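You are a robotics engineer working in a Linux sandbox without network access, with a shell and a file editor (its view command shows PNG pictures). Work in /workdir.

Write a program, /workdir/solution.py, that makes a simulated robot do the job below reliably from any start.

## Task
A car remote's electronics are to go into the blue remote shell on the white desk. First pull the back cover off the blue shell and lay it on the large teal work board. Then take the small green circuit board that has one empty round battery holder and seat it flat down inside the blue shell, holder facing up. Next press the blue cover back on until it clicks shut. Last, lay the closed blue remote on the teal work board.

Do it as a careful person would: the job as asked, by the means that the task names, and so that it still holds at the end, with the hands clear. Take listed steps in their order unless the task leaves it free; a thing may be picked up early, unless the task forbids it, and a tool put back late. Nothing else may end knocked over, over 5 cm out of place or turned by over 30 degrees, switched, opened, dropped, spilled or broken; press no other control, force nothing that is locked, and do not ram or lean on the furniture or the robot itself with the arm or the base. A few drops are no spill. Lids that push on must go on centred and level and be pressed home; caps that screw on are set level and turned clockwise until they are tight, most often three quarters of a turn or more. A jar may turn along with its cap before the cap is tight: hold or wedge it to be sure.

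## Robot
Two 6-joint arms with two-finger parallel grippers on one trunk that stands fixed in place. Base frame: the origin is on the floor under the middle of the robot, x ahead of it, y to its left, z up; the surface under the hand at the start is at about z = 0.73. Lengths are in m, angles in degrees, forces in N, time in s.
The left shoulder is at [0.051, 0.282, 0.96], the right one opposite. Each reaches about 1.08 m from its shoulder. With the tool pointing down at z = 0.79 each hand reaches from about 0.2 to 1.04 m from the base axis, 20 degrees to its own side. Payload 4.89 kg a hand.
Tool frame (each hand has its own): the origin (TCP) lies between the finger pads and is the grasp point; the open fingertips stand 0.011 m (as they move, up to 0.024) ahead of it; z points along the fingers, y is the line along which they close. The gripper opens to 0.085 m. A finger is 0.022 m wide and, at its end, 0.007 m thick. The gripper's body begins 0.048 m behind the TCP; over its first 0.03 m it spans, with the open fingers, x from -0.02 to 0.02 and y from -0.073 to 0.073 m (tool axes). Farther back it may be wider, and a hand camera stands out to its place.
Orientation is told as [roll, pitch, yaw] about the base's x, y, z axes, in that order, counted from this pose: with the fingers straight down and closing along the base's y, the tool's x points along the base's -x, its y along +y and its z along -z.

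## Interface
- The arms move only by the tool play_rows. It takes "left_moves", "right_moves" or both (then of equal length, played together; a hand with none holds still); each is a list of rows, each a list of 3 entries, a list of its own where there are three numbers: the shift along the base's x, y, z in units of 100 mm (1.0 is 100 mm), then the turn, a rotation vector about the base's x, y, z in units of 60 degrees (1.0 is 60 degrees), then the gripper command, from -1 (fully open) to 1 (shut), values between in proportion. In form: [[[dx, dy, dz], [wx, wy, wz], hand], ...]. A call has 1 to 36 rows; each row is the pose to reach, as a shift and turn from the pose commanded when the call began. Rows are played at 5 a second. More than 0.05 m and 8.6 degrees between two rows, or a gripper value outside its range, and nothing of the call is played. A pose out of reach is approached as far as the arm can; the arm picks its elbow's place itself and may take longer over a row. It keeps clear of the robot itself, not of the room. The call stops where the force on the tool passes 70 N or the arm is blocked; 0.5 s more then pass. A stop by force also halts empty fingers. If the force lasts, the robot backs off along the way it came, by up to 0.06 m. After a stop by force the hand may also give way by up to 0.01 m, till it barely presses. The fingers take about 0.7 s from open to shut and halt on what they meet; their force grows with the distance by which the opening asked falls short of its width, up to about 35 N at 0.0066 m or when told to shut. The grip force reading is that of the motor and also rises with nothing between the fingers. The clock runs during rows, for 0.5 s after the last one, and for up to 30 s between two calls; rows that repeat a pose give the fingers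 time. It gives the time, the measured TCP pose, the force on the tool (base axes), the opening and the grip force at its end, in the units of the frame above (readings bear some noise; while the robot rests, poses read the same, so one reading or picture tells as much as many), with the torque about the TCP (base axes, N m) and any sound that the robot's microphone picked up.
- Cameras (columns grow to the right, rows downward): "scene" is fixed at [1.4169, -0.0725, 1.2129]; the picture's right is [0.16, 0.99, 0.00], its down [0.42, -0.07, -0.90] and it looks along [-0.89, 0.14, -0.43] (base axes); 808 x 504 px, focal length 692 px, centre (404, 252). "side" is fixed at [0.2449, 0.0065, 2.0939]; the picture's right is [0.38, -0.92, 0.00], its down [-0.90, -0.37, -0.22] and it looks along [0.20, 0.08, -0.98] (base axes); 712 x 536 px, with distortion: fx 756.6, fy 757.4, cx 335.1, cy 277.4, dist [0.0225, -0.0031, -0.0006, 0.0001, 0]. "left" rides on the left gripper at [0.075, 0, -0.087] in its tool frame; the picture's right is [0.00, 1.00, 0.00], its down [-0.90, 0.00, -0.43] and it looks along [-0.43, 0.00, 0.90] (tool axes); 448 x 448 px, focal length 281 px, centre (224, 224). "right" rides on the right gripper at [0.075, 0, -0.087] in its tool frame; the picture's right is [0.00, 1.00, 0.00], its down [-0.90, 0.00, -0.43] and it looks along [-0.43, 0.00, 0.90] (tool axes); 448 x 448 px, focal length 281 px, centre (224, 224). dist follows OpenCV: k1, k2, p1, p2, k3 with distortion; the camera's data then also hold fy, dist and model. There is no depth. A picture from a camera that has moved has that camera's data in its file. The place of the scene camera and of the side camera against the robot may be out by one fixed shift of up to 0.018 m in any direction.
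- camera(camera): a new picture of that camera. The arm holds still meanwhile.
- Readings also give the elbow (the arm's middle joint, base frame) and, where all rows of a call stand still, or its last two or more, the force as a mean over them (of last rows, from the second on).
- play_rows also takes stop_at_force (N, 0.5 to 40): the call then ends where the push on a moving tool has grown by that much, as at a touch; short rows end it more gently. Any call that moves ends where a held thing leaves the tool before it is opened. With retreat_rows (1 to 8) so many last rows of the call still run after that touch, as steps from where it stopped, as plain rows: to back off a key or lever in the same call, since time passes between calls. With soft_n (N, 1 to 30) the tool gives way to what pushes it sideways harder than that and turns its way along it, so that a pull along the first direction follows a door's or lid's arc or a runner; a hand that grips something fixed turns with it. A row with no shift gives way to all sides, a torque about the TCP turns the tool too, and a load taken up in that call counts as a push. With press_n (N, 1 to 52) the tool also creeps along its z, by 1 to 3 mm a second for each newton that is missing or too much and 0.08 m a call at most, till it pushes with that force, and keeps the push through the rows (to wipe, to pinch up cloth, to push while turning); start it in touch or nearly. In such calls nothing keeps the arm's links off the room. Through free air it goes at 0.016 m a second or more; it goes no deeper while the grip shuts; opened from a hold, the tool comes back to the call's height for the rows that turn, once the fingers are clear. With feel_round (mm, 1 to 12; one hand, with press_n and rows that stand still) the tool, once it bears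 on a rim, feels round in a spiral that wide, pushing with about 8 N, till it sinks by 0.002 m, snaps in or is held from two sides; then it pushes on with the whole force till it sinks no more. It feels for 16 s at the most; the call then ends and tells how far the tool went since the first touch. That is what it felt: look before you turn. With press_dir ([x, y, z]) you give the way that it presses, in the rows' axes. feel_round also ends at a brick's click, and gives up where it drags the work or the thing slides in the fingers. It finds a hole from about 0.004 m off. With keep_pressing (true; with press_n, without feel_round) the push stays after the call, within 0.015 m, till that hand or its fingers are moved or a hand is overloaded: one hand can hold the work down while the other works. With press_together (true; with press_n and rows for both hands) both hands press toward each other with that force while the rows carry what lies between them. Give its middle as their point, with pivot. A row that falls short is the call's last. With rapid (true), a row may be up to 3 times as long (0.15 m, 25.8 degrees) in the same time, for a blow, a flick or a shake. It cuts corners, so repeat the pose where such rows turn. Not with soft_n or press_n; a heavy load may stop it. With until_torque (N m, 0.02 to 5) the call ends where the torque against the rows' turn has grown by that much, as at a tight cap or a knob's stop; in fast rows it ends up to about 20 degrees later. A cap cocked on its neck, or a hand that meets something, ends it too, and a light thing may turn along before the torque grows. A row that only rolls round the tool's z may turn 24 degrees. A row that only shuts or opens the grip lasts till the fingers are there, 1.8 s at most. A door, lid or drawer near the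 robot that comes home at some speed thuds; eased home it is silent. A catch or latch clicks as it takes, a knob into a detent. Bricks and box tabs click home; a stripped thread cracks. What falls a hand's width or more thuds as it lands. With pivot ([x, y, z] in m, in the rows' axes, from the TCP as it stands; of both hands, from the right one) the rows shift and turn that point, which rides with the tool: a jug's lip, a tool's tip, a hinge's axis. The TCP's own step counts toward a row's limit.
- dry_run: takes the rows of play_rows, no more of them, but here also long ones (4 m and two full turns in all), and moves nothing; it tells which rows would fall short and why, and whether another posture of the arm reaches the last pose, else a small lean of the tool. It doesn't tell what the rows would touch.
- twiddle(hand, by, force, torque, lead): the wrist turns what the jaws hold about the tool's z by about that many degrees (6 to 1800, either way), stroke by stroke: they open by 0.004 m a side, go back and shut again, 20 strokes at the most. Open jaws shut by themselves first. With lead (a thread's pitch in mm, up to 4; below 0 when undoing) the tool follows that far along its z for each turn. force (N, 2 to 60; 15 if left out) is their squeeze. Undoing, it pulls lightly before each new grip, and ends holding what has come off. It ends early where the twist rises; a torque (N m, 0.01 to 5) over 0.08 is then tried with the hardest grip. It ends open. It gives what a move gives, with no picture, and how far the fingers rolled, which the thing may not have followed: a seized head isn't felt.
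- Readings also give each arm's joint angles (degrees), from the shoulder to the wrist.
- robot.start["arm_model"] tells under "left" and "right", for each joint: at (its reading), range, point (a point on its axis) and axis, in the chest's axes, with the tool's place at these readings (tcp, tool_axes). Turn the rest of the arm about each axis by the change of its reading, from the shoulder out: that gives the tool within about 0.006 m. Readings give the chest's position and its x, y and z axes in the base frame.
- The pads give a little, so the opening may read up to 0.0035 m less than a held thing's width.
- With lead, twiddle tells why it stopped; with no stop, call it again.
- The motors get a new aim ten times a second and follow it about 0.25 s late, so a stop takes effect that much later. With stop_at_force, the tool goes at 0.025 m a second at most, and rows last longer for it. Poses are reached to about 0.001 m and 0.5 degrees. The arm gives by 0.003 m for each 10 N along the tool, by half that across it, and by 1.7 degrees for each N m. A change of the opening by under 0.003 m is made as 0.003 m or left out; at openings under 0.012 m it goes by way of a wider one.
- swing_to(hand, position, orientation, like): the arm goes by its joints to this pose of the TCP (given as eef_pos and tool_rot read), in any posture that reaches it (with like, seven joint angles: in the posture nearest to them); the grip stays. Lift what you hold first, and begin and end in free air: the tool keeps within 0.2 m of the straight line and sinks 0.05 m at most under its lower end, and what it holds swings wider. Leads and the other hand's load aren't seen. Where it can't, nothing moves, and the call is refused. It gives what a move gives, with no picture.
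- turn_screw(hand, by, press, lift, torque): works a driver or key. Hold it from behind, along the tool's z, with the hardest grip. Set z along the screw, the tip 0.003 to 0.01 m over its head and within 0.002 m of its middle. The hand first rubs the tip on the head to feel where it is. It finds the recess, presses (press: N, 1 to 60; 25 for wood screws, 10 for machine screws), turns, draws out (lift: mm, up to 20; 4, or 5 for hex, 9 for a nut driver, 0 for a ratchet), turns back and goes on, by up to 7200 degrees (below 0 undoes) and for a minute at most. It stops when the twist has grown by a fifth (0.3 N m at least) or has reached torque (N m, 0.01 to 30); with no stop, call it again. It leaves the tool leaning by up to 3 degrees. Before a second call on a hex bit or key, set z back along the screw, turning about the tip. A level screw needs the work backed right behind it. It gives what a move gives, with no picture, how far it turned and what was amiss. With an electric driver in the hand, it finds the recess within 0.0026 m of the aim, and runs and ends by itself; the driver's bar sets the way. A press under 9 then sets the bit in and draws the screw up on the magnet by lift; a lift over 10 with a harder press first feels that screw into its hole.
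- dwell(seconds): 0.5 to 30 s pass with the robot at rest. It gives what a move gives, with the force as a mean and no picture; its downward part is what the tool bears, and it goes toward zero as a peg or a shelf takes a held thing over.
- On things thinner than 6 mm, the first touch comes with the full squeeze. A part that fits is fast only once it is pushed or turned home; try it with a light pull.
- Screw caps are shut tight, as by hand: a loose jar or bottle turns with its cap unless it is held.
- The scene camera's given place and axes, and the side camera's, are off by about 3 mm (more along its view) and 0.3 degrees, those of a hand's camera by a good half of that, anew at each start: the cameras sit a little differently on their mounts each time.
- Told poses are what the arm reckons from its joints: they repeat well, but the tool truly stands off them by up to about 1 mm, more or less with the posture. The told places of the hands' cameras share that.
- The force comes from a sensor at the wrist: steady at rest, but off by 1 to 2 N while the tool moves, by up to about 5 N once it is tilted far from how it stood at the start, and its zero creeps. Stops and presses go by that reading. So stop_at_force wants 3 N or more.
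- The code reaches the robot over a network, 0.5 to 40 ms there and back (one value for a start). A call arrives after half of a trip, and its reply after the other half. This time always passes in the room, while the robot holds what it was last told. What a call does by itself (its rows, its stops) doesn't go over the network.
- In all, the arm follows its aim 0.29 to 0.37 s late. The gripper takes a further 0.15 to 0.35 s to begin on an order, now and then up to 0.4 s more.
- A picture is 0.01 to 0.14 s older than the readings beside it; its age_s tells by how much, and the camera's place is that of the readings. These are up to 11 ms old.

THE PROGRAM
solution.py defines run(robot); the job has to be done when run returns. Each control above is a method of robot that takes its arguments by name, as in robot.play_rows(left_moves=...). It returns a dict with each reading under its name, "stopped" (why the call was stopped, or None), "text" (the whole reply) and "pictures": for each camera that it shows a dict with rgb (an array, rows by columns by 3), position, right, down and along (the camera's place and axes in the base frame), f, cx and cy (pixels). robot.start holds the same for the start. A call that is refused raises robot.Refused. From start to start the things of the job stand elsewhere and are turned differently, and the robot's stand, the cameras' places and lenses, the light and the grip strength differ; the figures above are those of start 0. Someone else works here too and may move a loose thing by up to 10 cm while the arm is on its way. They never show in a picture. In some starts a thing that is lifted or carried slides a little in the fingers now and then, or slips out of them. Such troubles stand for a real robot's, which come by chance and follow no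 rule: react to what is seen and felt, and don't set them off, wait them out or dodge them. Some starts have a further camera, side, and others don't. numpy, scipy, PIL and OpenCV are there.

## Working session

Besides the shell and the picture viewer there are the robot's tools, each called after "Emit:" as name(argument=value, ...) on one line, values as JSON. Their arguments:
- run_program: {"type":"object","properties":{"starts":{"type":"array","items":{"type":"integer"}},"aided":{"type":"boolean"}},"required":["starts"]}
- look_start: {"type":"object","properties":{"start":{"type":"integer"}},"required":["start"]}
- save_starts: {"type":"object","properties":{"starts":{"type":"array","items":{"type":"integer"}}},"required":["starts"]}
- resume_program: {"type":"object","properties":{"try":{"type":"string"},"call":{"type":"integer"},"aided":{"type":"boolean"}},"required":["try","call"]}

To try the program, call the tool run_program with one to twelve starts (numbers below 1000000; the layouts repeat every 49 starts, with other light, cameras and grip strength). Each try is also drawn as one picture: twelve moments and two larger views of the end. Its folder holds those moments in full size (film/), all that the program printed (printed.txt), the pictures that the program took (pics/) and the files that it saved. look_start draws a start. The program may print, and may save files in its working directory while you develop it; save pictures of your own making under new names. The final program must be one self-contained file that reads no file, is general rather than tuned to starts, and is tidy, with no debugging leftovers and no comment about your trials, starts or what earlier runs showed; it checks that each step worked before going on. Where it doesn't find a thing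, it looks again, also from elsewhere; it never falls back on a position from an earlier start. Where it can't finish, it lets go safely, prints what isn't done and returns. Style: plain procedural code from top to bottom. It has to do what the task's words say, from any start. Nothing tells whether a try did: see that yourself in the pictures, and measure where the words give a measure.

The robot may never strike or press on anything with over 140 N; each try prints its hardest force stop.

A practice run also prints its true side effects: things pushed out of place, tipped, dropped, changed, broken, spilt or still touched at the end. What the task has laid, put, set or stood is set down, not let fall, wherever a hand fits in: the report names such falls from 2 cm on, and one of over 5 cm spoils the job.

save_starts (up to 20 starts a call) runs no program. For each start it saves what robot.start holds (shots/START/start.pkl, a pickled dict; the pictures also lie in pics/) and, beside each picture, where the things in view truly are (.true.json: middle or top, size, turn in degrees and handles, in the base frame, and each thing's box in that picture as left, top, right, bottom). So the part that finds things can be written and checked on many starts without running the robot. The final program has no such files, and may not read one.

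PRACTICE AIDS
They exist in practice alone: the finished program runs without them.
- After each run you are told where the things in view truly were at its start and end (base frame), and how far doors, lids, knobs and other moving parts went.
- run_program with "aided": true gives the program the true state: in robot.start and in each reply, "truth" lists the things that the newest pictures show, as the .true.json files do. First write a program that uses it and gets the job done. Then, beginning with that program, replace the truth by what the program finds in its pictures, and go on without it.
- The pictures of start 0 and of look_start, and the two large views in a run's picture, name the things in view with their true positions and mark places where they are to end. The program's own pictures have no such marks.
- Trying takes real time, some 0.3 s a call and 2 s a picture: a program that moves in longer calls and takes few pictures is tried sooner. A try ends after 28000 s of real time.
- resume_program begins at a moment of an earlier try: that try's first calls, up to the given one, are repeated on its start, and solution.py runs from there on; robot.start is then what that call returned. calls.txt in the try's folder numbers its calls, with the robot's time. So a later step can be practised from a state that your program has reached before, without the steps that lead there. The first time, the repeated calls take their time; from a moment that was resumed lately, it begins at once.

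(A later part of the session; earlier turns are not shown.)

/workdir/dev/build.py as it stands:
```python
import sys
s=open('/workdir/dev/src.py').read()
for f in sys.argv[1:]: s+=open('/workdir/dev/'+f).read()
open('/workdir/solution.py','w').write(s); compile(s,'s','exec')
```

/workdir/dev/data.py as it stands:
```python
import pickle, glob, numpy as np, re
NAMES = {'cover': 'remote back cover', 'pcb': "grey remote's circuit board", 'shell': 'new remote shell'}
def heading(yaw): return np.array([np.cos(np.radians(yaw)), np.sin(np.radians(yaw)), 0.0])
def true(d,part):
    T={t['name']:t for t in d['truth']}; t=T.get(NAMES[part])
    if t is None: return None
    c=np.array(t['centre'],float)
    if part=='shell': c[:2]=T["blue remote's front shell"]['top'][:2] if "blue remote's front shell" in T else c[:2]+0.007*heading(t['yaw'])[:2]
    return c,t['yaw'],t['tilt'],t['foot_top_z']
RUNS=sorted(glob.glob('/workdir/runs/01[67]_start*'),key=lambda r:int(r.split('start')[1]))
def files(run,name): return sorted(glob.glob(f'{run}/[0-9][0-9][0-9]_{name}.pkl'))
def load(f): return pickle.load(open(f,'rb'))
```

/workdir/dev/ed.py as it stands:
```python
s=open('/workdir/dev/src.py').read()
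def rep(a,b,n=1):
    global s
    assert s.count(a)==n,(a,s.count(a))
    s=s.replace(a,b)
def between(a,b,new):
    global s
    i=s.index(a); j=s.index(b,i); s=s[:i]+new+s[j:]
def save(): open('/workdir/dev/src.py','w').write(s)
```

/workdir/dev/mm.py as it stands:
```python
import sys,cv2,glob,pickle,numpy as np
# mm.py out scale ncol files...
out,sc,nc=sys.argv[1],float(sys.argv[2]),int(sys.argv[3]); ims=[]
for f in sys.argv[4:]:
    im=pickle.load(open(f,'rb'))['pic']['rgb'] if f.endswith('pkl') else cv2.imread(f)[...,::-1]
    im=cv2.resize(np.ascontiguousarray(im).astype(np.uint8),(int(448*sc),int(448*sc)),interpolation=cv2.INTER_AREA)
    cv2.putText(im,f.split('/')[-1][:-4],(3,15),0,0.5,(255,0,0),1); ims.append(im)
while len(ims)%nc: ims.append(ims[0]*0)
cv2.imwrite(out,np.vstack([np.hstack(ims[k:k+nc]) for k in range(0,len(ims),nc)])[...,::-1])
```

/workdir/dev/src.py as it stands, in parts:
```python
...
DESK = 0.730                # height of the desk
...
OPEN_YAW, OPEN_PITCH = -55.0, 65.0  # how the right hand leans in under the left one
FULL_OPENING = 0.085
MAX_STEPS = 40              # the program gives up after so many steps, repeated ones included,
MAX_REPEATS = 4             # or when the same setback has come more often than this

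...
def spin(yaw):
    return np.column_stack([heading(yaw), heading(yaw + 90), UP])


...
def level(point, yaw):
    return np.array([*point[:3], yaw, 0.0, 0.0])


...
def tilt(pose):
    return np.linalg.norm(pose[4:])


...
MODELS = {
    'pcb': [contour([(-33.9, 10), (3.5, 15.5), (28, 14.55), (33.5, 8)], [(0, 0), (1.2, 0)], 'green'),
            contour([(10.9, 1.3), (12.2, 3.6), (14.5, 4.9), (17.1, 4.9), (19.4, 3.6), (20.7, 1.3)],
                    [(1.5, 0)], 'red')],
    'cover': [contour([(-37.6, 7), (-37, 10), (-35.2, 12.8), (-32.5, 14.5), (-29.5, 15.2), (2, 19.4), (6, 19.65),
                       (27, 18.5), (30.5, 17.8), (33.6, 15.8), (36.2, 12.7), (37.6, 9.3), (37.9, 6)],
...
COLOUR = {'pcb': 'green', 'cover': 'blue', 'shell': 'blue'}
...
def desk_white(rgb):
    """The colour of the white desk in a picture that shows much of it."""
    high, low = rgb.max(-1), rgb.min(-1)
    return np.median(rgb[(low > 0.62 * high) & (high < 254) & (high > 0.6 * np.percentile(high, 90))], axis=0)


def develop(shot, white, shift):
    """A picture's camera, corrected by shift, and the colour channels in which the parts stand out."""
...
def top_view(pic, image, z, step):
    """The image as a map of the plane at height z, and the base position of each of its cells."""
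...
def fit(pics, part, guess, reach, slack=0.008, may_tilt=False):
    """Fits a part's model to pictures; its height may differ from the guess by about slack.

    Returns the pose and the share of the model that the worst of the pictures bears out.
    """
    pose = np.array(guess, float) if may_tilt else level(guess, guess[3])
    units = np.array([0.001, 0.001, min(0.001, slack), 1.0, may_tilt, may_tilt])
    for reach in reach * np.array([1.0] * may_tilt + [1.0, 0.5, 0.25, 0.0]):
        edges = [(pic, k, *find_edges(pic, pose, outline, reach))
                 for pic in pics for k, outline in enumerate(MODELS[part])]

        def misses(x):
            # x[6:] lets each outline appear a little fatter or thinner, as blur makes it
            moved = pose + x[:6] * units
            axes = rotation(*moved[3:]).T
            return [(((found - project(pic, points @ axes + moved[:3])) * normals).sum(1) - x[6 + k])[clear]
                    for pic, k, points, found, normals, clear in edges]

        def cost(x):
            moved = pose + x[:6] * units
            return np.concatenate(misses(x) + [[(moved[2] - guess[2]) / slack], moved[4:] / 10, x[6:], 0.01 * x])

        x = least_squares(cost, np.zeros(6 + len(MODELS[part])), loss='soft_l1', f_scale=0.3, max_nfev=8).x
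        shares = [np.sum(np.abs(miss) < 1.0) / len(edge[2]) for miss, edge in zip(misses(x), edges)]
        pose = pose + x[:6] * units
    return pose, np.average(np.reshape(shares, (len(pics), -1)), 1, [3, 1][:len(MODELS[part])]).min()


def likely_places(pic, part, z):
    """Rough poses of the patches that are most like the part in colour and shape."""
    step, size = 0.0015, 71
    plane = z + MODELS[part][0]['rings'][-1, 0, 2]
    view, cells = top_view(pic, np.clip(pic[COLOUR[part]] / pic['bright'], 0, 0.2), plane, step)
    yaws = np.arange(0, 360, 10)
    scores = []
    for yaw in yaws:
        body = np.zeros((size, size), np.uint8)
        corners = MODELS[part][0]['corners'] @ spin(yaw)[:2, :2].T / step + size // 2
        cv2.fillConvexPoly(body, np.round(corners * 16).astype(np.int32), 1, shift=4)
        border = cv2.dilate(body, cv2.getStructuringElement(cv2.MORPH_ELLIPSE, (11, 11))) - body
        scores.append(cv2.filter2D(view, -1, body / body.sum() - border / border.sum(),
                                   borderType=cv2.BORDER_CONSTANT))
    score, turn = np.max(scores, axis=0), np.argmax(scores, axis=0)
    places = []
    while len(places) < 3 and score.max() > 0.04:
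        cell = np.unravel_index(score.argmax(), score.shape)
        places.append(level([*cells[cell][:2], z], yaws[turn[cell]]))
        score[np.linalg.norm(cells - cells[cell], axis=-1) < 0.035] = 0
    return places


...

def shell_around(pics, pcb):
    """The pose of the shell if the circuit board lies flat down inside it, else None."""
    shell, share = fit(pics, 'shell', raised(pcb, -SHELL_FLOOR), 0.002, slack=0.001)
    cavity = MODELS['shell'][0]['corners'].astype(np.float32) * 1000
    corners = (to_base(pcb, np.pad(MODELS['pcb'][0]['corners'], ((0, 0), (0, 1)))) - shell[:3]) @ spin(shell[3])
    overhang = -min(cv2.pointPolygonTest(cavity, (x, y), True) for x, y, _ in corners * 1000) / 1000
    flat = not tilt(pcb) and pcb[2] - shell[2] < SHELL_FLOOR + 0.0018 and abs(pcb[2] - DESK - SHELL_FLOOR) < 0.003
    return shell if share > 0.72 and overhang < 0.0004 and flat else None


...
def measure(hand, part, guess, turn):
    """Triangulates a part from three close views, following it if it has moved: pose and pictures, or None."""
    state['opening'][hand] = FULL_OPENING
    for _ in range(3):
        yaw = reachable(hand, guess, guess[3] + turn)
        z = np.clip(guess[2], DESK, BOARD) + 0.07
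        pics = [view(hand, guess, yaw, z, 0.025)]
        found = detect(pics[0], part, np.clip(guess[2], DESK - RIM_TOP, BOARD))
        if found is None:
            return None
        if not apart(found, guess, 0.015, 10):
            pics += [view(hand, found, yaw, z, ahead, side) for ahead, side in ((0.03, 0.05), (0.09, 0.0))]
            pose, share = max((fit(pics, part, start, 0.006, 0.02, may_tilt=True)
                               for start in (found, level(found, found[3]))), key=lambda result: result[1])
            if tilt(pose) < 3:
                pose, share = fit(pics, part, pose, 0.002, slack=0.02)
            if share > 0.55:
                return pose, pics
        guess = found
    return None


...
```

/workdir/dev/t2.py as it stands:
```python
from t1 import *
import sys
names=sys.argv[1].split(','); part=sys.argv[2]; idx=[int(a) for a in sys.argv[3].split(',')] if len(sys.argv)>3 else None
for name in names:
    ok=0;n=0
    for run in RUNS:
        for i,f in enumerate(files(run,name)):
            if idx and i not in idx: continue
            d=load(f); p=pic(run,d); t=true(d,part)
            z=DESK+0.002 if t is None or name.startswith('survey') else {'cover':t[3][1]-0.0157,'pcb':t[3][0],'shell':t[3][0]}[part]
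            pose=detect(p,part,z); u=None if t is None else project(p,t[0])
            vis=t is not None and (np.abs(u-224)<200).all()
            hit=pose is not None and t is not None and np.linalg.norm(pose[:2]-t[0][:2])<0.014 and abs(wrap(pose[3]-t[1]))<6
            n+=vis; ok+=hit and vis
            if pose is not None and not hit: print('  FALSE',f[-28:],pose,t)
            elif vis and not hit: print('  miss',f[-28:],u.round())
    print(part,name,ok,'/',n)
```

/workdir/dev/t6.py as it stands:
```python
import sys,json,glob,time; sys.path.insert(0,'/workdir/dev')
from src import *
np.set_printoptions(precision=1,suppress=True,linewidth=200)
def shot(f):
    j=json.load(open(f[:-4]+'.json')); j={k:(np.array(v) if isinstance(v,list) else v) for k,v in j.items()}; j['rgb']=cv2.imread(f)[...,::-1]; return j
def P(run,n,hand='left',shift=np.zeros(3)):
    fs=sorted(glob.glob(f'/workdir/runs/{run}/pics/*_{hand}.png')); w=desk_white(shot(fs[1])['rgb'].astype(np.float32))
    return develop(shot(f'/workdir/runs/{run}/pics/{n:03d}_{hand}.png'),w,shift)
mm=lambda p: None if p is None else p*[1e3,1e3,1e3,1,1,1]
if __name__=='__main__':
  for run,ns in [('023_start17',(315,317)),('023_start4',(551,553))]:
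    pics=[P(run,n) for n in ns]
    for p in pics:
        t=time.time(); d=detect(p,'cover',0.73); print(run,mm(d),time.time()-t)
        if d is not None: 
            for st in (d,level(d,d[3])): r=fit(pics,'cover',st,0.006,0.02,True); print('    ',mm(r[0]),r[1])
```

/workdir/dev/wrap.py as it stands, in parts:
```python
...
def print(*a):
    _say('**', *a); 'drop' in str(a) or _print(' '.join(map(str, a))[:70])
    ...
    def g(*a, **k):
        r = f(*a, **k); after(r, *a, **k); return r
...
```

```bash
cd /workdir/dev; export OMP_NUM_THREADS=1; cat > t7.py <<'E'
from t6 import *
for n in (315,317):
    p=P('023_start17',n)
    print(n,[mm(x) for x in likely_places(p,'cover',0.73)])
    for pl in likely_places(p,'cover',0.73):
        for turn in (0,180):
            r=fit([p],'cover',level(pl,pl[3]+turn),0.005); r2=fit([p],'cover',level([*r[0][:2],0.73],r[0][3]),0.005,may_tilt=True)
            print('   ',mm(r[0]),round(r[1],2),mm(r2[0]),round(r2[1],2))
E
python3 t7.py; grep -n "DROP" -A3 ../runs/023_start17/log.txt | tail -20; python3 mm.py /tmp/m.png 1.5 2 ../runs/023_start17/pics/315_left.png ../runs/023_start17/pics/317_left.png
```

```text
315 [array([ 574.5, -154.5,  730. ,  350. ,    0. ,    0. ]), array([ 610.5, -157.5,  730. ,  180. ,    0. ,    0. ]), array([ 540. , -148.5,  730. ,  350. ,    0. ,    0. ])]
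    [ 575.3 -153.2  732.2  351.6    0.     0. ] 0.2 [ 577.9 -152.3  737.5  351.1   -6.9   -3.3] 0.5
    [ 579.1 -150.8  737.2  534.8    0.     0. ] 0.33 [ 578.  -152.   735.4  534.1   -2.7    3. ] 0.34
    [ 608.7 -154.7  742.5  172.4    0.     0. ] 0.28 [ 609.1 -150.3  733.2  167.8   -2.   -24.4] 0.44
    [ 610.8 -157.4  730.4  372.8    0.     0. ] 0.09 [ 616.7 -155.   732.8  370.1   14.8    4.8] 0.09
    [ 538.5 -150.2  727.6  347.3    0.     0. ] 0.19 [ 547.7 -144.4  737.1  345.5   -1.1   15.5] 0.22
    [ 538.7 -147.4  731.1  527.     0.     0. ] 0.11 [ 539.5 -146.1  731.8  533.8    9.7   -5. ] 0.14
317 [array([ 572.5, -156.9,  730. ,  350. ,    0. ,    0. ]), array([ 607. , -162.9,  730. ,  170. ,    0. ,    0. ]), array([ 538. , -150.9,  730. ,  350. ,    0. ,    0. ])]
    [ 564.3 -156.7  737.2  338.6    0.     0. ] 0.19 [ 568.6 -154.2  749.   347.7   -6.    -8.7] 0.39
    [ 573.7 -158.5  738.4  523.8    0.     0. ] 0.16 [ 575.  -157.8  733.7  520.2   -0.3    1.3] 0.08
    [ 600.5 -162.6  738.5  163.6    0.     0. ] 0.29 [ 600.9 -163.7  736.2  161.7   -0.7    4.7] 0.42
    [ 605.4 -163.1  728.8  342.7    0.     0. ] 0.13 [ 602.2 -164.2  733.1  338.6    1.7   -0.5] 0.14
    [ 540.2 -151.   737.1  350.4    0.     0. ] 0.06 [ 542.8 -150.6  741.3  349.8    1.8    0.6] 0.07
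    [ 536.4 -150.1  732.8  533.5    0.     0. ] 0.16 [ 536.8 -150.5  728.8  533.     2.7    3.2] 0.15
6:63 p10 DROP cover open [594.7 -41.9 799.5] cover [618.  -78.  759.3 125. ] 1 pcb [ 846. -291.  730.  -78.] 0 shell [629. -91. 759. 125.] 1
7-63 p10 ** Setback: drop 1 cover
8-72 p11 free desk [ 581.2 -167.1  730.  -180. ]
9:92 p11 DROP shell open [ 560.3 -166.3  782.9] cover [ 569.  -160.   732.3  161. ] 7 pcb [ 846. -291.  730.  -78.] 0 shell [ 601. -159.  730.  164.] 0
10-92 p11 ** Setback: drop 2 shell
11-111 p17 free board [ 531.5   50.1  742.  -180. ]
12-123 p23 not measured cover
```

View /tmp/m.png

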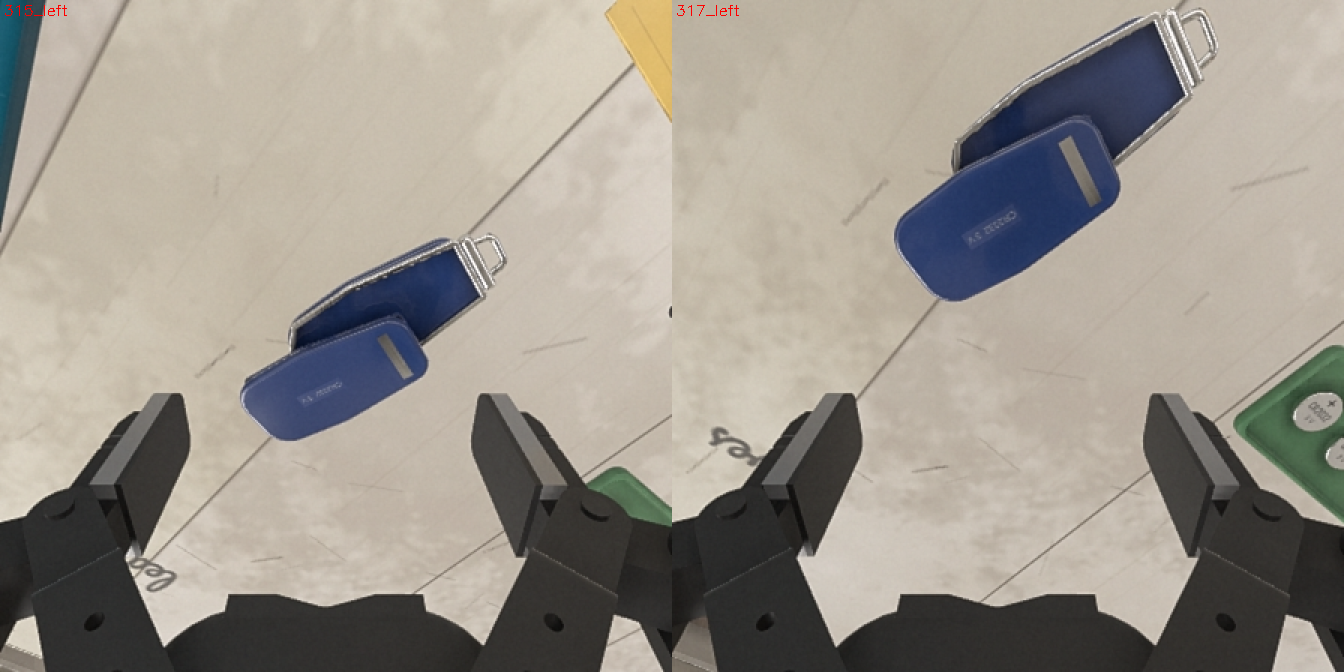

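```bash
cd /workdir/dev; export OMP_NUM_THREADS=1; cat > t8.py <<'E'
from t6 import *
import src
def places(pic, part, z, rad, n):
    step, size = 0.0015, 71
    plane = z + MODELS[part][0]['rings'][-1, 0, 2]
    view, cells = top_view(pic, np.clip(pic[COLOUR[part]] / pic['bright'], 0, 0.2), plane, step)
    yaws = np.arange(0, 360, 10)
    scores = []
    for yaw in yaws:
        body = np.zeros((size, size), np.uint8)
        corners = MODELS[part][0]['corners'] @ spin(yaw)[:2, :2].T / step + size // 2
        cv2.fillConvexPoly(body, np.round(corners * 16).astype(np.int32), 1, shift=4)
        border = cv2.dilate(body, cv2.getStructuringElement(cv2.MORPH_ELLIPSE, (11, 11))) - body
        scores.append(cv2.filter2D(view, -1, body / body.sum() - border / border.sum(), borderType=cv2.BORDER_CONSTANT))
    score, turn = np.max(scores, axis=0), np.argmax(scores, axis=0)
    out = []
    while len(out) < n and score.max() > 0.04:
        cell = np.unravel_index(score.argmax(), score.shape)
        out.append((level([*cells[cell][:2], z], yaws[turn[cell]]),score.max()))
        score[np.linalg.norm(cells - cells[cell], axis=-1) < rad] = 0
    return out
for n in (315,317):
    p=P('023_start17',n)
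    for pl,sc in places(p,'cover',0.73,0.012,8):
        rs=[]
        for turn in (0,180):
            r=fit([p],'cover',level(pl,pl[3]+turn),0.005); r2=fit([p],'cover',level([*r[0][:2],0.73],r[0][3]),0.005,may_tilt=True); rs+=[r,r2]
        b=max(rs,key=lambda r:r[1]); print(n,mm(pl)[:4],round(sc,3),mm(b[0]),round(b[1],2))
E
time python3 t8.py
```

```text
315 [ 574.5 -154.5  730.   350. ] 0.135 [ 577.9 -152.3  737.5  351.1   -6.9   -3.3] 0.5
315 [ 597. -156.  730.  180.] 0.124 [ 597.3 -152.6  740.2  175.9    0.     0. ] 0.23
315 [ 562.5 -151.5  730.   350. ] 0.103 [ 569.6 -157.4  727.4  521.7    4.2   -6.4] 0.81
315 [ 609.  -157.5  730.   180. ] 0.092 [ 609.3 -149.6  732.9  165.4   -2.7  -10.9] 0.32
315 [ 568.5 -165.   730.   140. ] 0.089 [ 568.6 -158.1  725.1  160.8    3.1   -8.6] 0.81
315 [ 574.5 -142.5  730.   200. ] 0.083 [ 578.4 -146.5  743.1  369.   -14.4  -18.5] 0.18
315 [ 550.5 -151.5  730.   350. ] 0.082 [ 558.7 -156.1  723.5  536.8   30.4    0.3] 0.52
315 [ 586.5 -150.   730.   180. ] 0.081 [ 587.5 -155.   735.9  179.9   17.5    4.8] 0.28
317 [ 572.5 -156.9  730.   350. ] 0.145 [ 568.6 -154.2  749.   347.7   -6.    -8.7] 0.39
317 [ 592.  -159.9  730.   170. ] 0.127 [ 591.9 -158.7  739.9  164.6  -16.2   -3.9] 0.48
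317 [ 556.  -153.9  730.   350. ] 0.111 [ 563.7 -158.5  721.4  524.3   27.7    2.4] 0.62
317 [ 604.  -159.9  730.   180. ] 0.1 [ 594.5 -154.7  763.6  167.1  -26.3   -4.6] 0.2
317 [ 566.5 -167.4  730.   140. ] 0.089 [ 568.8 -158.1  726.3  161.1    4.3   -5.5] 0.89
317 [ 566.5 -146.4  730.   190. ] 0.084 [ 568.7 -152.5  723.8  187.6    7.5   23.4] 0.15
317 [ 544.  -152.4  730.   350. ] 0.074 [ 540.5 -155.2  728.8  531.8   -6.5   25.1] 0.2
317 [ 598.  -149.4  730.   340. ] 0.071 [ 600.1 -158.5  730.4  523.7   -1.     0.9] 0.38
real	0m2.655s
user	0m2.459s
sys	0m0.080s
```

```bash
cd /workdir/dev; export OMP_NUM_THREADS=1; cat > e1.py <<'E'
from ed import *
import ed
between("    places = []\n    while len(places) < 3", "def shell_around", '''    # first the separate patches, then places within them, as touching parts merge into one patch
    for spacing, count in ((0.035, 3), (0.012, 8)):
        untried = score.copy()
        for _ in range(count):
            cell = np.unravel_index(untried.argmax(), score.shape)
            if untried[cell] > 0.04:
                yield level([*cells[cell][:2], z], yaws[turn[cell]])
            untried[np.linalg.norm(cells - cells[cell], axis=-1) < spacing] = 0


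def detect(pic, part, z=DESK + 0.002):
    """The part's pose in the picture, or None."""
    def best_fit(name, place):
        fits = [fit([pic], name, level(place, place[3] + turn), 0.005) for turn in (0, 180)]
        if max(share for _, share in fits) < 0.85:
            fits += [fit([pic], name, level([*pose[:2], z], pose[3]), 0.005, may_tilt=True) for pose, _ in fits]
        return max(fits, key=lambda result: result[1])

    found, best = None, 0.65
    for place in likely_places(pic, part, z):
        pose, share = best_fit(part, place)
        # from afar the cover also passes for the shell's cavity, but not the other way round
        if share > best and abs(pose[2] - z) < 0.035 and not (part == 'shell' and best_fit('cover', pose)[1] > 0.85):
            found, best = pose, share
        if best > 0.8:
            break
    return found


''')
rep('''    return pose, np.average(np.reshape(shares, (len(pics), -1)), 1, [3, 1][:len(MODELS[part])]).min()''',
'''    share = np.average(np.reshape(shares, (len(pics), -1)), 1, [3, 1][:len(MODELS[part])]).min()
    return pose, share if tilt(pose) < MAX_TILT else 0.0''')
rep("FULL_OPENING = 0.085\n","FULL_OPENING = 0.085\nMAX_TILT = 24.0             # a part that leans on something lies no steeper than this\n")
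save()
E
python3 e1.py; python3 t6.py; cat t1.py | head -30; ls ../runs/016* | head
```

```text
023_start17 [ 569.6 -157.4  727.4  521.7    4.2   -6.4] 0.7179195880889893
     [ 568.7 -158.   725.4  521.1    3.3   -6.7] 0.7931034482758621
     [ 568.7 -158.   725.4  521.1    3.3   -6.7] 0.7931034482758621
023_start17 [ 568.8 -158.1  726.3  161.1    4.3   -5.5] 0.9699816703796387
     [ 568.7 -158.   725.4  161.1    3.3   -6.7] 0.7931034482758621
     [ 568.7 -158.   725.4  161.1    3.3   -6.7] 0.7931034482758621
023_start4 [501.4 -33.3 728.8 144.1  -7.2 -11.3] 0.1756272315979004
     [501.4 -33.3 728.8 144.2  -7.3 -11.1] 0.9913793103448276
     [501.4 -33.3 728.8 144.2  -7.3 -11.1] 0.9913793103448276
023_start4 [501.5 -33.3 729.3 144.1  -7.1 -12.7] 0.16685152053833008
     [501.4 -33.3 728.8 144.2  -7.3 -11.1] 0.9913793103448276
     [501.4 -33.3 728.8 144.2  -7.3 -11.1] 0.9913793103448276
import sys,time; sys.path.insert(0,'/workdir/dev')
import src; from src import *
from data import RUNS,files,load,true
np.set_printoptions(precision=2,suppress=True,linewidth=200)
W={}
def pic(run,d):
    h=d['hand']
    if (run,h) not in W: W[run,h]=desk_white(load(files(run,'survey')[0 if h=='right' else 2])['pic']['rgb'].astype(np.float32))
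    return develop(d['pic'],W[run,h],np.zeros(3))
def trial(p,part,z=DESK+0.002):
    out=[]
    rivals=[n for n in MODELS if COLOUR[n]==COLOUR[part]]
    for place in likely_places(p,part,z):
        out.append([(*fit([p],n,place+[0,0,0,t],0.005),n) for n in rivals for t in (0,180)])
    return out
if __name__=='__main__':
  names=sys.argv[1].split(','); parts=sys.argv[2].split(','); idx=[int(a) for a in sys.argv[3].split(',')] if len(sys.argv)>3 else None
  t0=time.time(); n=0
  for part in parts:
   for name in names:
    good=[];bad=[];flip=[];err=[]
    for run in RUNS:
        fs=files(run,name)
        for i,f in enumerate(fs):
            if idx and i not in idx: continue
            d=load(f); p=pic(run,d); t=true(d,part); n+=1
            res=trial(p,part); best=0
            for c in res:
                pose,share,nm=max(c,key=lambda r:r[1])
                hit=t is not None and np.linalg.norm(pose[:2]-t[0][:2])<0.012 and abs(wrap(pose[3]-t[1]))<6
../runs/016_start0:
001_survey.pkl
002_survey.pkl
003_survey.pkl
004_survey.pkl
005_remote_high.pkl
006_remote.pkl
007_remote.pkl
008_remote.pkl
009_remote.pkl
```

```bash
cd /workdir/dev; export OMP_NUM_THREADS=1; ls ../runs/016_start0 | sed 's/^[0-9]*_//' | sort | uniq -c; (time python3 t2.py survey cover; ) 2>&1 | cut -c1-220 > /tmp/a.txt & (python3 t2.py survey shell; python3 t2.py survey pcb) 2>&1 | cut -c1-220 > /tmp/b.txt; wait; cat /tmp/a.txt /tmp/b.txt; python3 build.py wrap.py
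```

```text
      1 calls.txt
      2 closed.pkl
      1 closed_gripped.pkl
      1 closed_open.pkl
     12 cover.pkl
      1 cover_beside.pkl
      1 cover_gripped.pkl
      2 cover_held.pkl
      1 cover_high.pkl
      1 cover_open.pkl
      1 cover_over.pkl
     11 filled.pkl
      1 filled_high.pkl
      1 film
      1 film.png
      1 final.pkl
      1 loose.pkl
     11 pcb.pkl
      1 pcb_beside.pkl
      1 pcb_gripped.pkl
      1 pcb_held.pkl
      1 pcb_high.pkl
      1 pcb_open.pkl
      2 pcb_over.pkl
      1 pics
      1 printed.txt
     11 remote.pkl
      1 remote_gripped.pkl
      3 remote_held.pkl
      1 remote_high.pkl
      1 remote_lean.pkl
      1 remote_lean_in.pkl
      1 remote_open.pkl
     11 shell.pkl
      1 shell_held.pkl
      1 shell_high.pkl
      2 shell_in_right.pkl
      1 shell_lean.pkl
      1 solution.py
      4 survey.pkl
      2 survey2.pkl
  FALSE s/017_start33/003_survey.pkl [  0.53  -0.09   0.74 179.57   0.     0.  ] None
cover survey 47 / 47

real	0m21.394s
user	0m20.498s
sys	0m0.585s
  miss ns/016_start0/001_survey.pkl [271. 179.]
  miss ns/016_start0/002_survey.pkl [252. 255.]
  miss ns/016_start0/003_survey.pkl [ 78. 196.]
  miss ns/016_start0/004_survey.pkl [194. 196.]
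  miss ns/017_start1/001_survey.pkl [268. 218.]
  miss ns/017_start1/002_survey.pkl [216. 253.]
  miss ns/017_start1/003_survey.pkl [ 81. 231.]
  miss ns/017_start1/004_survey.pkl [194. 232.]
  miss ns/017_start2/001_survey.pkl [231. 139.]
  miss ns/017_start2/002_survey.pkl [291. 217.]
  miss ns/017_start2/004_survey.pkl [153. 154.]
  miss ns/016_start3/001_survey.pkl [307. 216.]
  miss ns/016_start3/002_survey.pkl [216. 288.]
  miss ns/016_start3/003_survey.pkl [118. 233.]
  miss ns/016_start3/004_survey.pkl [230. 232.]
  miss ns/017_start5/001_survey.pkl [271. 179.]
  miss ns/017_start5/002_survey.pkl [252. 255.]
  FALSE ns/017_start5/003_survey.pkl [  0.58  -0.08   0.74 351.15   0.17  11.55] (array([ 0.58, -0.09,  0.73]), -180.0, 0, [0.73, 0.739])
  miss ns/017_start5/004_survey.pkl [194. 196.]
  miss s/017_start12/001_survey.pkl [233. 179.]
  miss s/017_start12/002_survey.pkl [254. 218.]
  miss s/017_start12/003_survey.pkl [ 41. 197.]
  miss s/017_start12/004_survey.pkl [155. 196.]
  miss s/017_start17/001_survey.pkl [269. 217.]
  miss s/017_start17/002_survey.pkl [216. 254.]
  miss s/017_start17/003_survey.pkl [ 82. 232.]
  miss s/017_start17/004_survey.pkl [194. 232.]
  miss s/017_start21/001_survey.pkl [231. 217.]
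  miss s/017_start21/002_survey.pkl [215. 219.]
  miss s/017_start21/003_survey.pkl [ 44. 232.]
  miss s/017_start21/004_survey.pkl [157. 232.]
  miss s/017_start33/001_survey.pkl [271. 138.]
  miss s/017_start33/002_survey.pkl [290. 255.]
  miss s/017_start33/003_survey.pkl [ 75. 156.]
  miss s/017_start33/004_survey.pkl [192. 155.]
  miss s/017_start37/001_survey.pkl [231. 218.]
  miss s/017_start37/002_survey.pkl [216. 219.]
  miss s/017_start37/003_survey.pkl [ 45. 232.]
  miss s/017_start37/004_survey.pkl [157. 234.]
  miss s/017_start40/001_survey.pkl [231. 179.]
  miss s/017_start40/002_survey.pkl [255. 218.]
  miss s/017_start40/003_survey.pkl [ 41. 194.]
  miss s/017_start40/004_survey.pkl [155. 195.]
  miss s/017_start45/001_survey.pkl [271. 179.]
  miss s/017_start45/002_survey.pkl [251. 254.]
  FALSE s/017_start45/003_survey.pkl [ 0.58 -0.08  0.76  7.69  0.    0.  ] (array([ 0.58, -0.09,  0.73]), -180.0, 0, [0.73, 0.739])
  miss s/017_start45/004_survey.pkl [193. 194.]
shell survey 1 / 48
  miss ns/016_start0/003_survey.pkl [ 94. 280.]
  miss s/017_start17/004_survey.pkl [ 63. 373.]
  miss s/017_start37/003_survey.pkl [ 42. 374.]
  miss s/017_start45/003_survey.pkl [ 32. 333.]
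pcb survey 39 / 43
```

```bash
cd /workdir/dev; export OMP_NUM_THREADS=1; cat > e1.py <<'E'
from ed import *
rep('''        fits = [fit([pic], name, level(place, place[3] + turn), 0.005) for turn in (0, 180)]''','''        fits = [fit([pic], name, level([*place[:2], z], place[3] + turn), 0.005) for turn in (0, 180)]''')
save()
E
python3 e1.py; (python3 t2.py survey shell | grep -v miss) 2>&1 | cut -c1-220 > /tmp/a.txt & (python3 t2.py survey2,shell_high shell; python3 t2.py survey2 cover) 2>&1 | cut -c1-220 > /tmp/b.txt; wait; cat /tmp/a.txt /tmp/b.txt; python3 build.py wrap.py
```

```text
shell survey 1 / 48
shell survey2 24 / 24
shell shell_high 12 / 12
cover survey2 22 / 22
```

Emit:
run_program(starts=[17,3], aided=true)

```text
start 17: the program ran to its end; ended at 417 s after 296 calls; force stops 0; side effects: none; picture: runs/024_start17/film.png
truly, at the start (base frame, m): new remote shell middle [0.637, -0.09, 0.735], turned -180.0 degrees; work board middle [0.65, 0.17, 0.736], turned -168.0 degrees; grey remote's circuit board middle [0.846, -0.291, 0.732], turned -78.0 degrees; blue remote's front shell top [0.63, -0.09, 0.736], turned -180.0 degrees; cell tester button middle [0.721, -0.365, 0.755], slid to -0.0 (shut 0.0, open 0.002); coin cell middle [0.592, -0.375, 0.736], turned -90.0 degrees; coin cell middle [0.589, -0.345, 0.736], turned -90.0 degrees; cell tray middle [0.59, -0.345, 0.733], turned 90.0 degrees; coin cell middle [0.592, -0.315, 0.736], turned -90.0 degrees; remote shell middle [0.657, -0.469, 0.741], turned 176.0 degrees; cell tester middle [0.715, -0.365, 0.742], turned -90.0 degrees; small plastic bag middle [0.613, 0.215, 0.744]; signal tester button middle [0.736, -0.275, 0.755], slid to -0.0 (shut 0.0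, open 0.002); remote shell middle [0.657, -0.527, 0.741], turned 1.0 degrees; signal tester middle [0.73, -0.275, 0.741], turned -90.0 degrees; remote shell middle [0.743, -0.469, 0.741], turned 3.0 degrees
truly, at the end (base frame, m): new remote shell middle [0.609, 0.056, 0.747], turned 178.0 degrees; work board middle [0.65, 0.17, 0.736], turned -168.0 degrees; grey remote's circuit board middle [0.602, 0.057, 0.75], turned 179.0 degrees; blue remote's front shell top [0.602, 0.056, 0.748], turned 178.0 degrees; small plastic bag middle [0.608, 0.298, 0.744]; open plastic bag middle [0.6, 0.405, 0.777]; small plastic bag middle [0.613, 0.215, 0.744]; coin cell middle [0.592, -0.375, 0.736], turned -90.0 degrees; coin cell middle [0.589, -0.345, 0.736], turned -90.0 degrees; cell tray middle [0.59, -0.345, 0.733], turned 90.0 degrees; coin cell middle [0.592, -0.315, 0.736], turned -90.0 degrees; remote shell middle [0.657, -0.469, 0.741], turned 176.0 degrees; spares box latch middle [0.608, -0.585, 0.757], turned to -0.0 degrees (shut 0.0, open 80.0); remote shell middle [0.657, -0.527, 0.741], turned 1.0 degrees; cell tester button middle [0.721, -0.365, 0.755], slid to -0.0 (shut 0.0, open 0.002); cell tester middle [0.715, -0.365, 0.742], turned -90.0 degrees
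truly, parts that move: cell tester button slides from 0 (shut) to 2 (open) mm: -0 at the start, -0 to -0 on the way, -0 at the end; signal tester button slides from 0 (shut) to 2 (open) mm: -0 at the start, -0 to -0 on the way, -0 at the end; spares box latch turns from 0 (shut) to 80 (open) degrees: -0 at the start, -0 to -0 on the way, -0 at the end; spares box lid turns from 0 (shut) to 175 (open) degrees: -0 at the start, -0 to -0 on the way, -0 at the end; grey remote cell clip slides from 0 (shut) to 3 (open) mm: -0 at the start, -0 to -0 on the way, -0 at the end
Setback: the cover does not lie square on the shell
The closed remote lies on the work board.

start 3: the program ran to its end; ended at 320 s after 205 calls; force stops 0; side effects: none; picture: runs/024_start3/film.png
truly, at the start (base frame, m): new remote shell middle [0.637, -0.04, 0.735], turned -180.0 degrees; work board middle [0.598, 0.305, 0.736], turned 30.0 degrees; grey remote's circuit board middle [0.571, -0.096, 0.732], turned -175.0 degrees; blue remote's front shell top [0.63, -0.04, 0.736], turned -180.0 degrees; small plastic bag middle [0.613, 0.265, 0.744]; small plastic bag middle [0.608, 0.348, 0.744]; open plastic bag middle [0.6, 0.455, 0.789]; remote back cover middle [0.63, -0.04, 0.742], turned -180.0 degrees; bag of spare parts middle [0.802, 0.427, 0.767]; coin cell middle [0.592, -0.265, 0.736], turned -90.0 degrees; coin cell middle [0.589, -0.295, 0.736], turned -90.0 degrees; cell tray middle [0.59, -0.295, 0.733], turned 90.0 degrees; signal tester button middle [0.736, -0.225, 0.755], slid to -0.0 (shut 0.0, open 0.002); coin cell middle [0.592, -0.325, 0.736], turned -90.0 degrees; signal tester middle [0.73, -0.225, 0.741], turned -90.0 degrees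; plastic job tag middle [0.732, -0.13, 0.731], turned -94.0 degrees
truly, at the end (base frame, m): new remote shell middle [0.536, 0.159, 0.747], turned 180.0 degrees; work board middle [0.598, 0.305, 0.736], turned 30.0 degrees; grey remote's circuit board middle [0.528, 0.158, 0.75], turned -180.0 degrees; blue remote's front shell top [0.529, 0.159, 0.748], turned 180.0 degrees; small plastic bag middle [0.613, 0.265, 0.744]; remote back cover middle [0.529, 0.159, 0.754], turned 180.0 degrees; small plastic bag middle [0.608, 0.348, 0.744]; spares box latch middle [0.607, -0.535, 0.757], turned to -0.0 degrees (shut 0.0, open 80.0); open plastic bag middle [0.6, 0.455, 0.789]; coin cell middle [0.592, -0.325, 0.736], turned -90.0 degrees; remote shell middle [0.657, -0.419, 0.741], turned 176.0 degrees; coin cell middle [0.589, -0.295, 0.736], turned -90.0 degrees; cell tray middle [0.59, -0.295, 0.733], turned 90.0 degrees; remote shell middle [0.657, -0.477, 0.741], turned 1.0 degrees; coin cell middle [0.592, -0.265, 0.736], turned -90.0 degrees; remote shell middle [0.657, -0.535, 0.741], turned -3.0 degrees
truly, parts that move: signal tester button slides from 0 (shut) to 2 (open) mm: -0 at the start, -0 to -0 on the way, -0 at the end; spares box latch turns from 0 (shut) to 80 (open) degrees: -0 at the start, -0 to -0 on the way, -0 at the end; spares box lid turns from 0 (shut) to 175 (open) degrees: -0 at the start, -0 to -0 on the way, -0 at the end; cell tester button slides from 0 (shut) to 2 (open) mm: -0 at the start, -0 to -0 on the way, -0 at the end; grey remote cell clip slides from 0 (shut) to 3 (open) mm: -0 at the start, -0 to -0 on the way, -0 at the end
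The closed remote lies on the work board.
```

```bash
cd /workdir; cut -c1-200 runs/024_start17/log.txt; echo; cut -c1-200 runs/024_start3/log.txt
```

```text
12 p5 free board [ 601.4   63.9  742.  -180. ]
27 p11 grasp cover [630.7 -89.2 727.4 180. ] err [ 0.7  0.8 -2.9 -0. ] tilt 0 shift [-0.2  1.8  0. ]
46 p12 picked cover [631.3 -88.9 759.7 180. ] err [ 0.3  1.1  0.4 -0. ] tilt 0 w 39.7
48 p13 held cover [628.1 -91.5 759.7 125.8] err [ 0.1  0.5 -0.6 -0.2] tilt 0
66 p13 ['heard: pop'] {} F [2.3, -0.5, -14.5]
117 p16 board 1.00 cover [600.8  63.9 732.9 179.6] err [ 0.8 -0.1 -0.4 -0.4] tilt 0
152 p30 grasp pcb [ 887.6 -343.4  725.6  -75.9] err [ 0.6  0.6 -4.4  0.1] tilt 0 shift [-1.2 -0.2  0. ]
162 p31 picked pcb [ 887.6 -343.5  759.8  -75.9] err [-0.4  0.5 -1.2 -0.9] tilt 0 w 24.8
173 p33 sight shell [629.7 -88.8 728.8 179.8] err [-0.3  0.2 -1.2 -0.2] tilt 0
177 p34 held pcb [ 631.1  -89.7  739.7 -179.7] err [0.1 0.3 1.7 0.3] tilt 3
178 p35 held pcb [629.2 -88.7 740.8 179.8] err [ 0.2  0.3  1.8 -0.2] tilt 3
180 p36 held pcb [629.8 -88.7 739.8 179.8] err [-0.2  0.3  1.8  0.8] tilt 2
185 p36 placed z 761.8 cover [ 600.    64.   733.3 -180. ] 0 pcb [ 631.  -89.  736. -180.] 0 shell [630. -89. 730. 179.] 0
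190 p39 around True 1.00 [0.5 0.1 6.2 0.2] z 735.6 [0. 0.] 0
204 p42 grasp cover [600.5  64.2 733.6 179.6] err [ 0.5  0.2  0.3 -0.4] tilt 0 shift [-0.2  1.8  2.9]
222 p43 picked cover [ 600.4   63.7  751.8 -179.9] err [-0.6 -0.3  0.5  0.1] tilt 1 w 39.7
227 p45 around True 1.00 [ 0.2  0.1  6.1 -0.1] z 735.6 [0. 0.] 0
227 p45 sight shell [630.8 -88.5 729.5 179.5] err [ 0.8  0.5 -0.5  0.5] tilt 0
231 p46 held cover [631.5 -87.9 735.4 179. ] err [-0.5  0.1  1.1 -0. ] tilt 0
232 p47 held cover [630.5 -88.9 735.1 179.5] err [-0.5  0.1  0.8  0.5] tilt 0
234 p48 held cover [630.8 -88.  735.3 179.5] err [-0.2 -0.   0.   0.5] tilt 1
235 p49 held cover [630.4 -89.  736.3 179.5] err [-0.6  0.   1.   0.5] tilt 0
236 p50 held cover [631.5 -88.1 735.4 179.5] err [-0.5 -0.1  1.1  0.5] tilt 0
238 p51 held cover [630.5 -89.1 735.1 179.5] err [-0.5 -0.1  0.8  0.5] tilt 0
243 p51 placed z 763.7 cover [631.  -89.  731.3 179. ] 0 pcb [631. -89. 736. 179.] 0 shell [631. -90. 730. 179.] 0
248 p54 ** Setback: the cover does not lie square on the shell
258 p58 free board [ 596.4   63.2  742.  -180. ]
264 p61 grasp cover [631.4 -88.4 731.4 179.4] T[-0.3 -3.2] err [0.4 0.6 0.1 0.4] tilt 0 shift [-0.2  1.8  2.9]
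284 p62 picked cover [631.3 -90.2 751.4 179.4] err [ 0.3 -0.2 -0.9  0.4] tilt 4 w 39.7
299 p65 board 1.00 cover [596.8  63.7 732.8 179.6] err [ 0.8  0.7 -0.5 -0.4] tilt 0
304 p68 grasp cover [596.8  63.5 732.8 179.6] err [ 0.8  0.5 -0.5 -0.4] tilt 0 shift [-0.2  1.8  2.9]
322 p69 picked cover [ 597.5   63.7  752.1 -179.9] err [ 0.5  0.7 -0.2  0.1] tilt 0 w 39.7
327 p71 around True 1.00 [-0.1  0.1  6.1  0.3] z 735.5 [0. 0.] 0
327 p71 sight shell [631.7 -88.7 729.4 179. ] err [ 0.7  0.3 -0.6  0. ] tilt 0
331 p72 held cover [631.3 -89.1 735.7 178.9] err [ 0.3 -0.1 -0.6 -0.1] tilt 0
332 p73 held cover [632.2 -89.  735.7 178.9] err [ 0.2  0.  -0.6 -0.1] tilt 0
334 p74 held cover [632.  -88.1 735.5 179. ] err [ 1.  -0.1 -0.8  0. ] tilt 0
335 p75 held cover [631.1 -88.8 735.6 178.9] err [ 0.1  0.2 -0.7 -0.1] tilt 0
336 p76 held cover [632.  -89.1 734.4 179. ] err [ 1.  -0.1 -0.9 -0. ] tilt 0
342 p76 placed z 763.9 cover [632.  -89.  731.3 179. ] 0 pcb [631. -89. 736. 179.] 0 shell [631. -89. 730. 179.] 0
362 p79 ['heard: snap'] {'press_n': 24} F [-3.5, 3.4, 19.6]
373 p83 free board [ 602.2   64.8  742.  -180. ]
379 p86 grasp cover [632.3 -88.4 730.1 179. ] T[ 0.6 -3.8] err [ 0.3  0.6 -0.2  0. ] tilt 0 shift [-0.2  1.8  2.9]
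399 p87 picked cover [632.6 -90.5 759.7 178.6] err [ 0.6 -0.5 -0.6  0.6] tilt 3 w 39.7
414 p90 board 0.92 cover [602.2  57.3 742.2 178.2] T[-0.6 -3.3] err [ 0.2  1.3 -0.1  0.2] tilt 0
417 p90 ** The closed remote lies on the work board.

14 p5 free board [ 527.2  159.2  742.  -180. ]
29 p11 grasp cover [630.  -39.2 726.8 179.8] err [-0.   0.8 -3.5 -0.2] tilt 0 shift [-0.3 -0.6  0. ]
48 p12 picked cover [629.7 -39.  759.5 179.3] err [-0.3  1.  -0.8  0.3] tilt 0 w 39.4
51 p13 held cover [627.9 -39.2 760.2 124.9] err [-0.1 -0.2 -0.1 -0.1] tilt 0
69 p13 ['heard: pop'] {} F [1.8, -1.3, -15.2]
122 p16 board 1.00 cover [526.4 160.4 733.1 179.9] err [-0.6  0.4 -0.2 -0.1] tilt 0
162 p29 grasp pcb [ 571.4  -96.4  727.6 -175.2] err [ 0.4 -0.4 -2.4 -0.2] tilt 0 shift [-0.8 -1.4  0. ]
174 p30 picked pcb [ 570.5  -96.6  759.2 -174.8] err [ 0.5 -0.6  0.2  0.2] tilt 1 w 25.2
177 p32 sight shell [ 631.   -38.6  728.7 -180. ] err [ 0.  -0.6 -1.3  0. ] tilt 0
182 p33 held pcb [631.7 -38.3 740.3 179.8] err [ 0.7 -0.3  0.3 -0.2] tilt 0
183 p34 held pcb [ 631.   -38.8  740.5 -179.7] err [ 1.  -0.8  0.5  0.3] tilt 1
188 p34 placed z 762.3 cover [ 527.   160.   733.3 -180. ] 0 pcb [ 630.  -39.  736. -180.] 0 shell [ 631.  -38.  730. -180.] 0
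194 p37 around True 1.00 [-0.6 -0.6  6.3  0.2] z 735.6 [0. 0.] 0
207 p40 grasp cover [ 526.3  160.4  733.5 -179.9] err [-0.7  0.4  0.2  0.1] tilt 0 shift [-0.3 -0.6  3.1]
226 p41 picked cover [ 526.2  160.3  751.4 -179.9] err [-0.8  0.3  0.1  0.1] tilt 0 w 39.4
231 p43 around True 0.96 [-1.1 -0.5  6.3 -0.3] z 736.2 [0. 0.] 0
231 p43 sight shell [630.6 -37.5 730.  179.9] err [-0.4  0.5 -0.  -0.1] tilt 0
235 p44 held cover [630.6 -37.8 735.8 179.9] err [-0.4  0.2  0.5 -0.1] tilt 0
241 p44 placed z 762.1 cover [ 631.   -38.   731.3 -180. ] 0 pcb [ 630.  -39.  736. -180.] 0 shell [ 631.  -38.  730. -180.] 0
261 p47 ['heard: snap'] {'press_n': 24} F [-4.5, 1.8, 19.7]
273 p51 free board [ 528.6  159.1  742.  -180. ]
278 p54 grasp cover [631.3 -37.8 729.8 179.4] err [ 0.3  1.2 -0.5 -0.6] tilt 0 shift [-0.3 -0.6  3.1]
300 p55 picked cover [630.9 -37.5 759.5 179.4] err [-0.1  0.5 -0.8  0.4] tilt 0 w 39.4
316 p58 board 0.92 cover [529.4 159.3 741.5 179.4] err [ 0.4  0.3 -0.8 -0.6] tilt 0
320 p58 ** The closed remote lies on the work board.
```

```bash
cd /workdir/dev; export OMP_NUM_THREADS=1; ls ../runs/024_start17/pics | head -20 | tr '\n' ' '; ls ../runs/024_start17/pics/*.png | wc -l; sed -n 1,14p ../runs/024_start17/calls.txt | cut -c1-150
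```

```text
000_left.json 000_left.png 000_right.json 000_right.png 000_scene.json 000_scene.png 000_side.json 000_side.png 003_left.json 003_left.png 006_left.json 006_left.png 008_left.json 008_left.png 010_left.json 010_left.png 013_left.json 013_left.png 015_left.json 015_left.png 94
1 1.5 s play_rows
2 3.5 s play_rows
3 3.6 s camera
4 6.2 s play_rows
5 6.3 s camera
6 7.8 s play_rows
7 7.9 s camera
8 9.4 s play_rows
9 9.4 s camera
10 12.2 s play_rows
11 12.2 s camera
12 16.5 s play_rows
13 16.5 s camera
14 18.1 s play_rows
```

```bash
cd /workdir/dev; export OMP_NUM_THREADS=1; cat > t9.py <<'E'
from t6 import *
import os
def runpics(run):
    fs=[f for f in sorted(glob.glob(f'/workdir/runs/{run}/pics/*.png')) if not os.path.basename(f).startswith('000')]
    return fs
def PP(run,p,shift={'left':np.zeros(3),'right':np.zeros(3)}):
    fs=runpics(run); f=fs[p-1]; hand=f[:-4].split('_')[-1]
    w=desk_white(shot([g for g in fs if g.endswith(hand+'.png')][0])['rgb'].astype(np.float32))
    return develop(shot(f),w,shift[hand])
def show(pics,part,tag):
    d=detect(pics[0],part,0.73)
    if d is None: print(tag,None); return
    a=max((fit(pics,part,s,0.006,0.02,True) for s in (d,level(d,d[3]))),key=lambda r:r[1])
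    b=fit(pics,part,a[0],0.002,0.02); c=fit(pics,part,a[0],0.004,0.02)
    print(tag,mm(a[0]),round(a[1],2),'flat',mm(b[0])[:4],round(b[1],2),round(c[1],2))
if __name__=='__main__':
    for run,ps in [('024_start17',[4,11,16,42,54,57,61,65,68,79,82,86,90]),('024_start3',[4,11,16,40,47,50,54,58])]:
        for p in ps: show([PP(run,k) for k in (p-2,p-1,p)],'cover',(run,p))
    for run,ns in [('023_start17',(317,315)),('023_start4',(551,553))]:
        show([P(run,n) for n in ns],'cover',run)
E
python3 t9.py
```

```text
('024_start17', 4) [630.6 -90.5 727.6 180.   -0.7  -3.2] 0.9 flat [630.7 -91.1 727.2 180. ] 0.78 0.78
('024_start17', 11) [630.7 -90.6 727.8 180.   -0.9  -2. ] 0.74 flat [630.8 -91.  727.4 180. ] 0.71 0.71
('024_start17', 16) [600.9  62.5 730.1 179.6  -0.   -2.3] 1.0 flat [600.9  62.1 730.  179.6] 0.99 0.99
('024_start17', 42) [600.6  62.7 730.9 179.6  -0.2  -2.1] 0.99 flat [600.7  62.4 730.8 179.6] 0.99 0.99
('024_start17', 54) [631.6 -90.1 728.4 179.5  -0.3  -3.4] 0.85 flat [631.7 -90.8 728.2 179.4] 0.81 0.81
('024_start17', 57) [631.5 -90.2 728.6 179.5  -0.1  -2.9] 0.84 flat [631.5 -90.7 728.4 179.4] 0.77 0.77
('024_start17', 61) [631.5 -90.2 728.5 179.4  -0.3  -3.2] 0.88 flat [631.5 -90.8 728.3 179.4] 0.79 0.79
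('024_start17', 65) [597.   62.4 730.  179.6   0.1  -2.4] 0.96 flat [597.   61.9 730.  179.6] 0.96 0.96
('024_start17', 68) [596.9  62.2 730.  179.7   0.2  -2.8] 0.98 flat [596.9  61.7 730.  179.6] 0.97 0.97
('024_start17', 79) [632.1 -90.  728.7 179.   -0.2  -2.9] 0.92 flat [632.1 -90.6 728.5 178.9] 0.9 0.9
('024_start17', 82) [632.4 -90.2 727.2 179.   -0.1  -3.6] 0.86 flat [632.5 -90.9 726.9 179. ] 0.77 0.77
('024_start17', 86) [632.4 -90.2 727.2 179.    0.6  -3.7] 0.87 flat [632.3 -90.9 727.3 178.9] 0.72 0.72
('024_start17', 90) [602.4  55.5 739.3 178.2  -0.6  -3.3] 0.85 flat [602.4  54.8 739.1 178.1] 0.78 0.78
('024_start3', 4) [630.5 -38.2 726.7 179.9   0.1  -2.1] 0.78 flat [630.5 -38.6 726.7 179.9] 0.75 0.75
('024_start3', 11) [630.2 -38.2 727.1 179.9  -0.5  -2. ] 0.77 flat [630.3 -38.6 726.8 179.8] 0.73 0.73
('024_start3', 16) [526.7 161.4 730.2 179.9  -0.2  -1.8] 0.92 flat [526.8 161.1 730.1 179.9] 0.91 0.91
('024_start3', 40) [526.7 161.5 730.4 180.2   0.3  -2.3] 0.78 flat [526.6 161.1 730.4 180.1] 0.78 0.78
('024_start3', 47) [631.2 -36.7 728.5 179.5  -0.4  -2.2] 0.89 flat [631.3 -37.1 728.3 179.4] 0.81 0.81
('024_start3', 50) [631.4 -36.7 726.8 179.6  -0.1  -3.6] 0.82 flat [631.5 -37.3 726.7 179.5] 0.76 0.76
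('024_start3', 54) [631.5 -36.7 727.  179.4  -0.5  -2.6] 0.81 flat [631.6 -37.2 726.7 179.4] 0.78 0.78
('024_start3', 58) [529.4 160.3 739.  179.4  -1.4  -2.1] 0.78 flat [529.7 159.9 738.4 179.4] 0.77 0.77
023_start17 [ 568.7 -158.   725.4  161.1    3.3   -6.7] 0.79 flat [ 567.6 -159.1  725.   160. ] 0.45 0.5
023_start4 [501.4 -33.3 728.8 144.2  -7.3 -11.1] 0.99 flat [501.  -35.9 728.9 141.7] 0.5 0.53
```

```bash
cd /workdir/dev; export OMP_NUM_THREADS=1; cat > e1.py <<'E'
from ed import *
rep("            if tilt(pose) < 3:\n","            if tilt(pose) < MIN_TILT:\n")
rep("MAX_TILT = 24.0             # a part that leans on something lies no steeper than this\n","MIN_TILT = 5.5              # a smaller tilt is within the error of measuring\nMAX_TILT = 24.0             # a part that leans on something lies no steeper than this\n")
save()
E
python3 e1.py; sed -i 's/^SEED, DROPS, RATE = .*/SEED, DROPS, RATE = 1, 4, {"cover": 0.6, "shell": 2.0, "pcb": 3.0}/' inject.py; python3 build.py wrap.py inject.py
```

```text
(no output)
```

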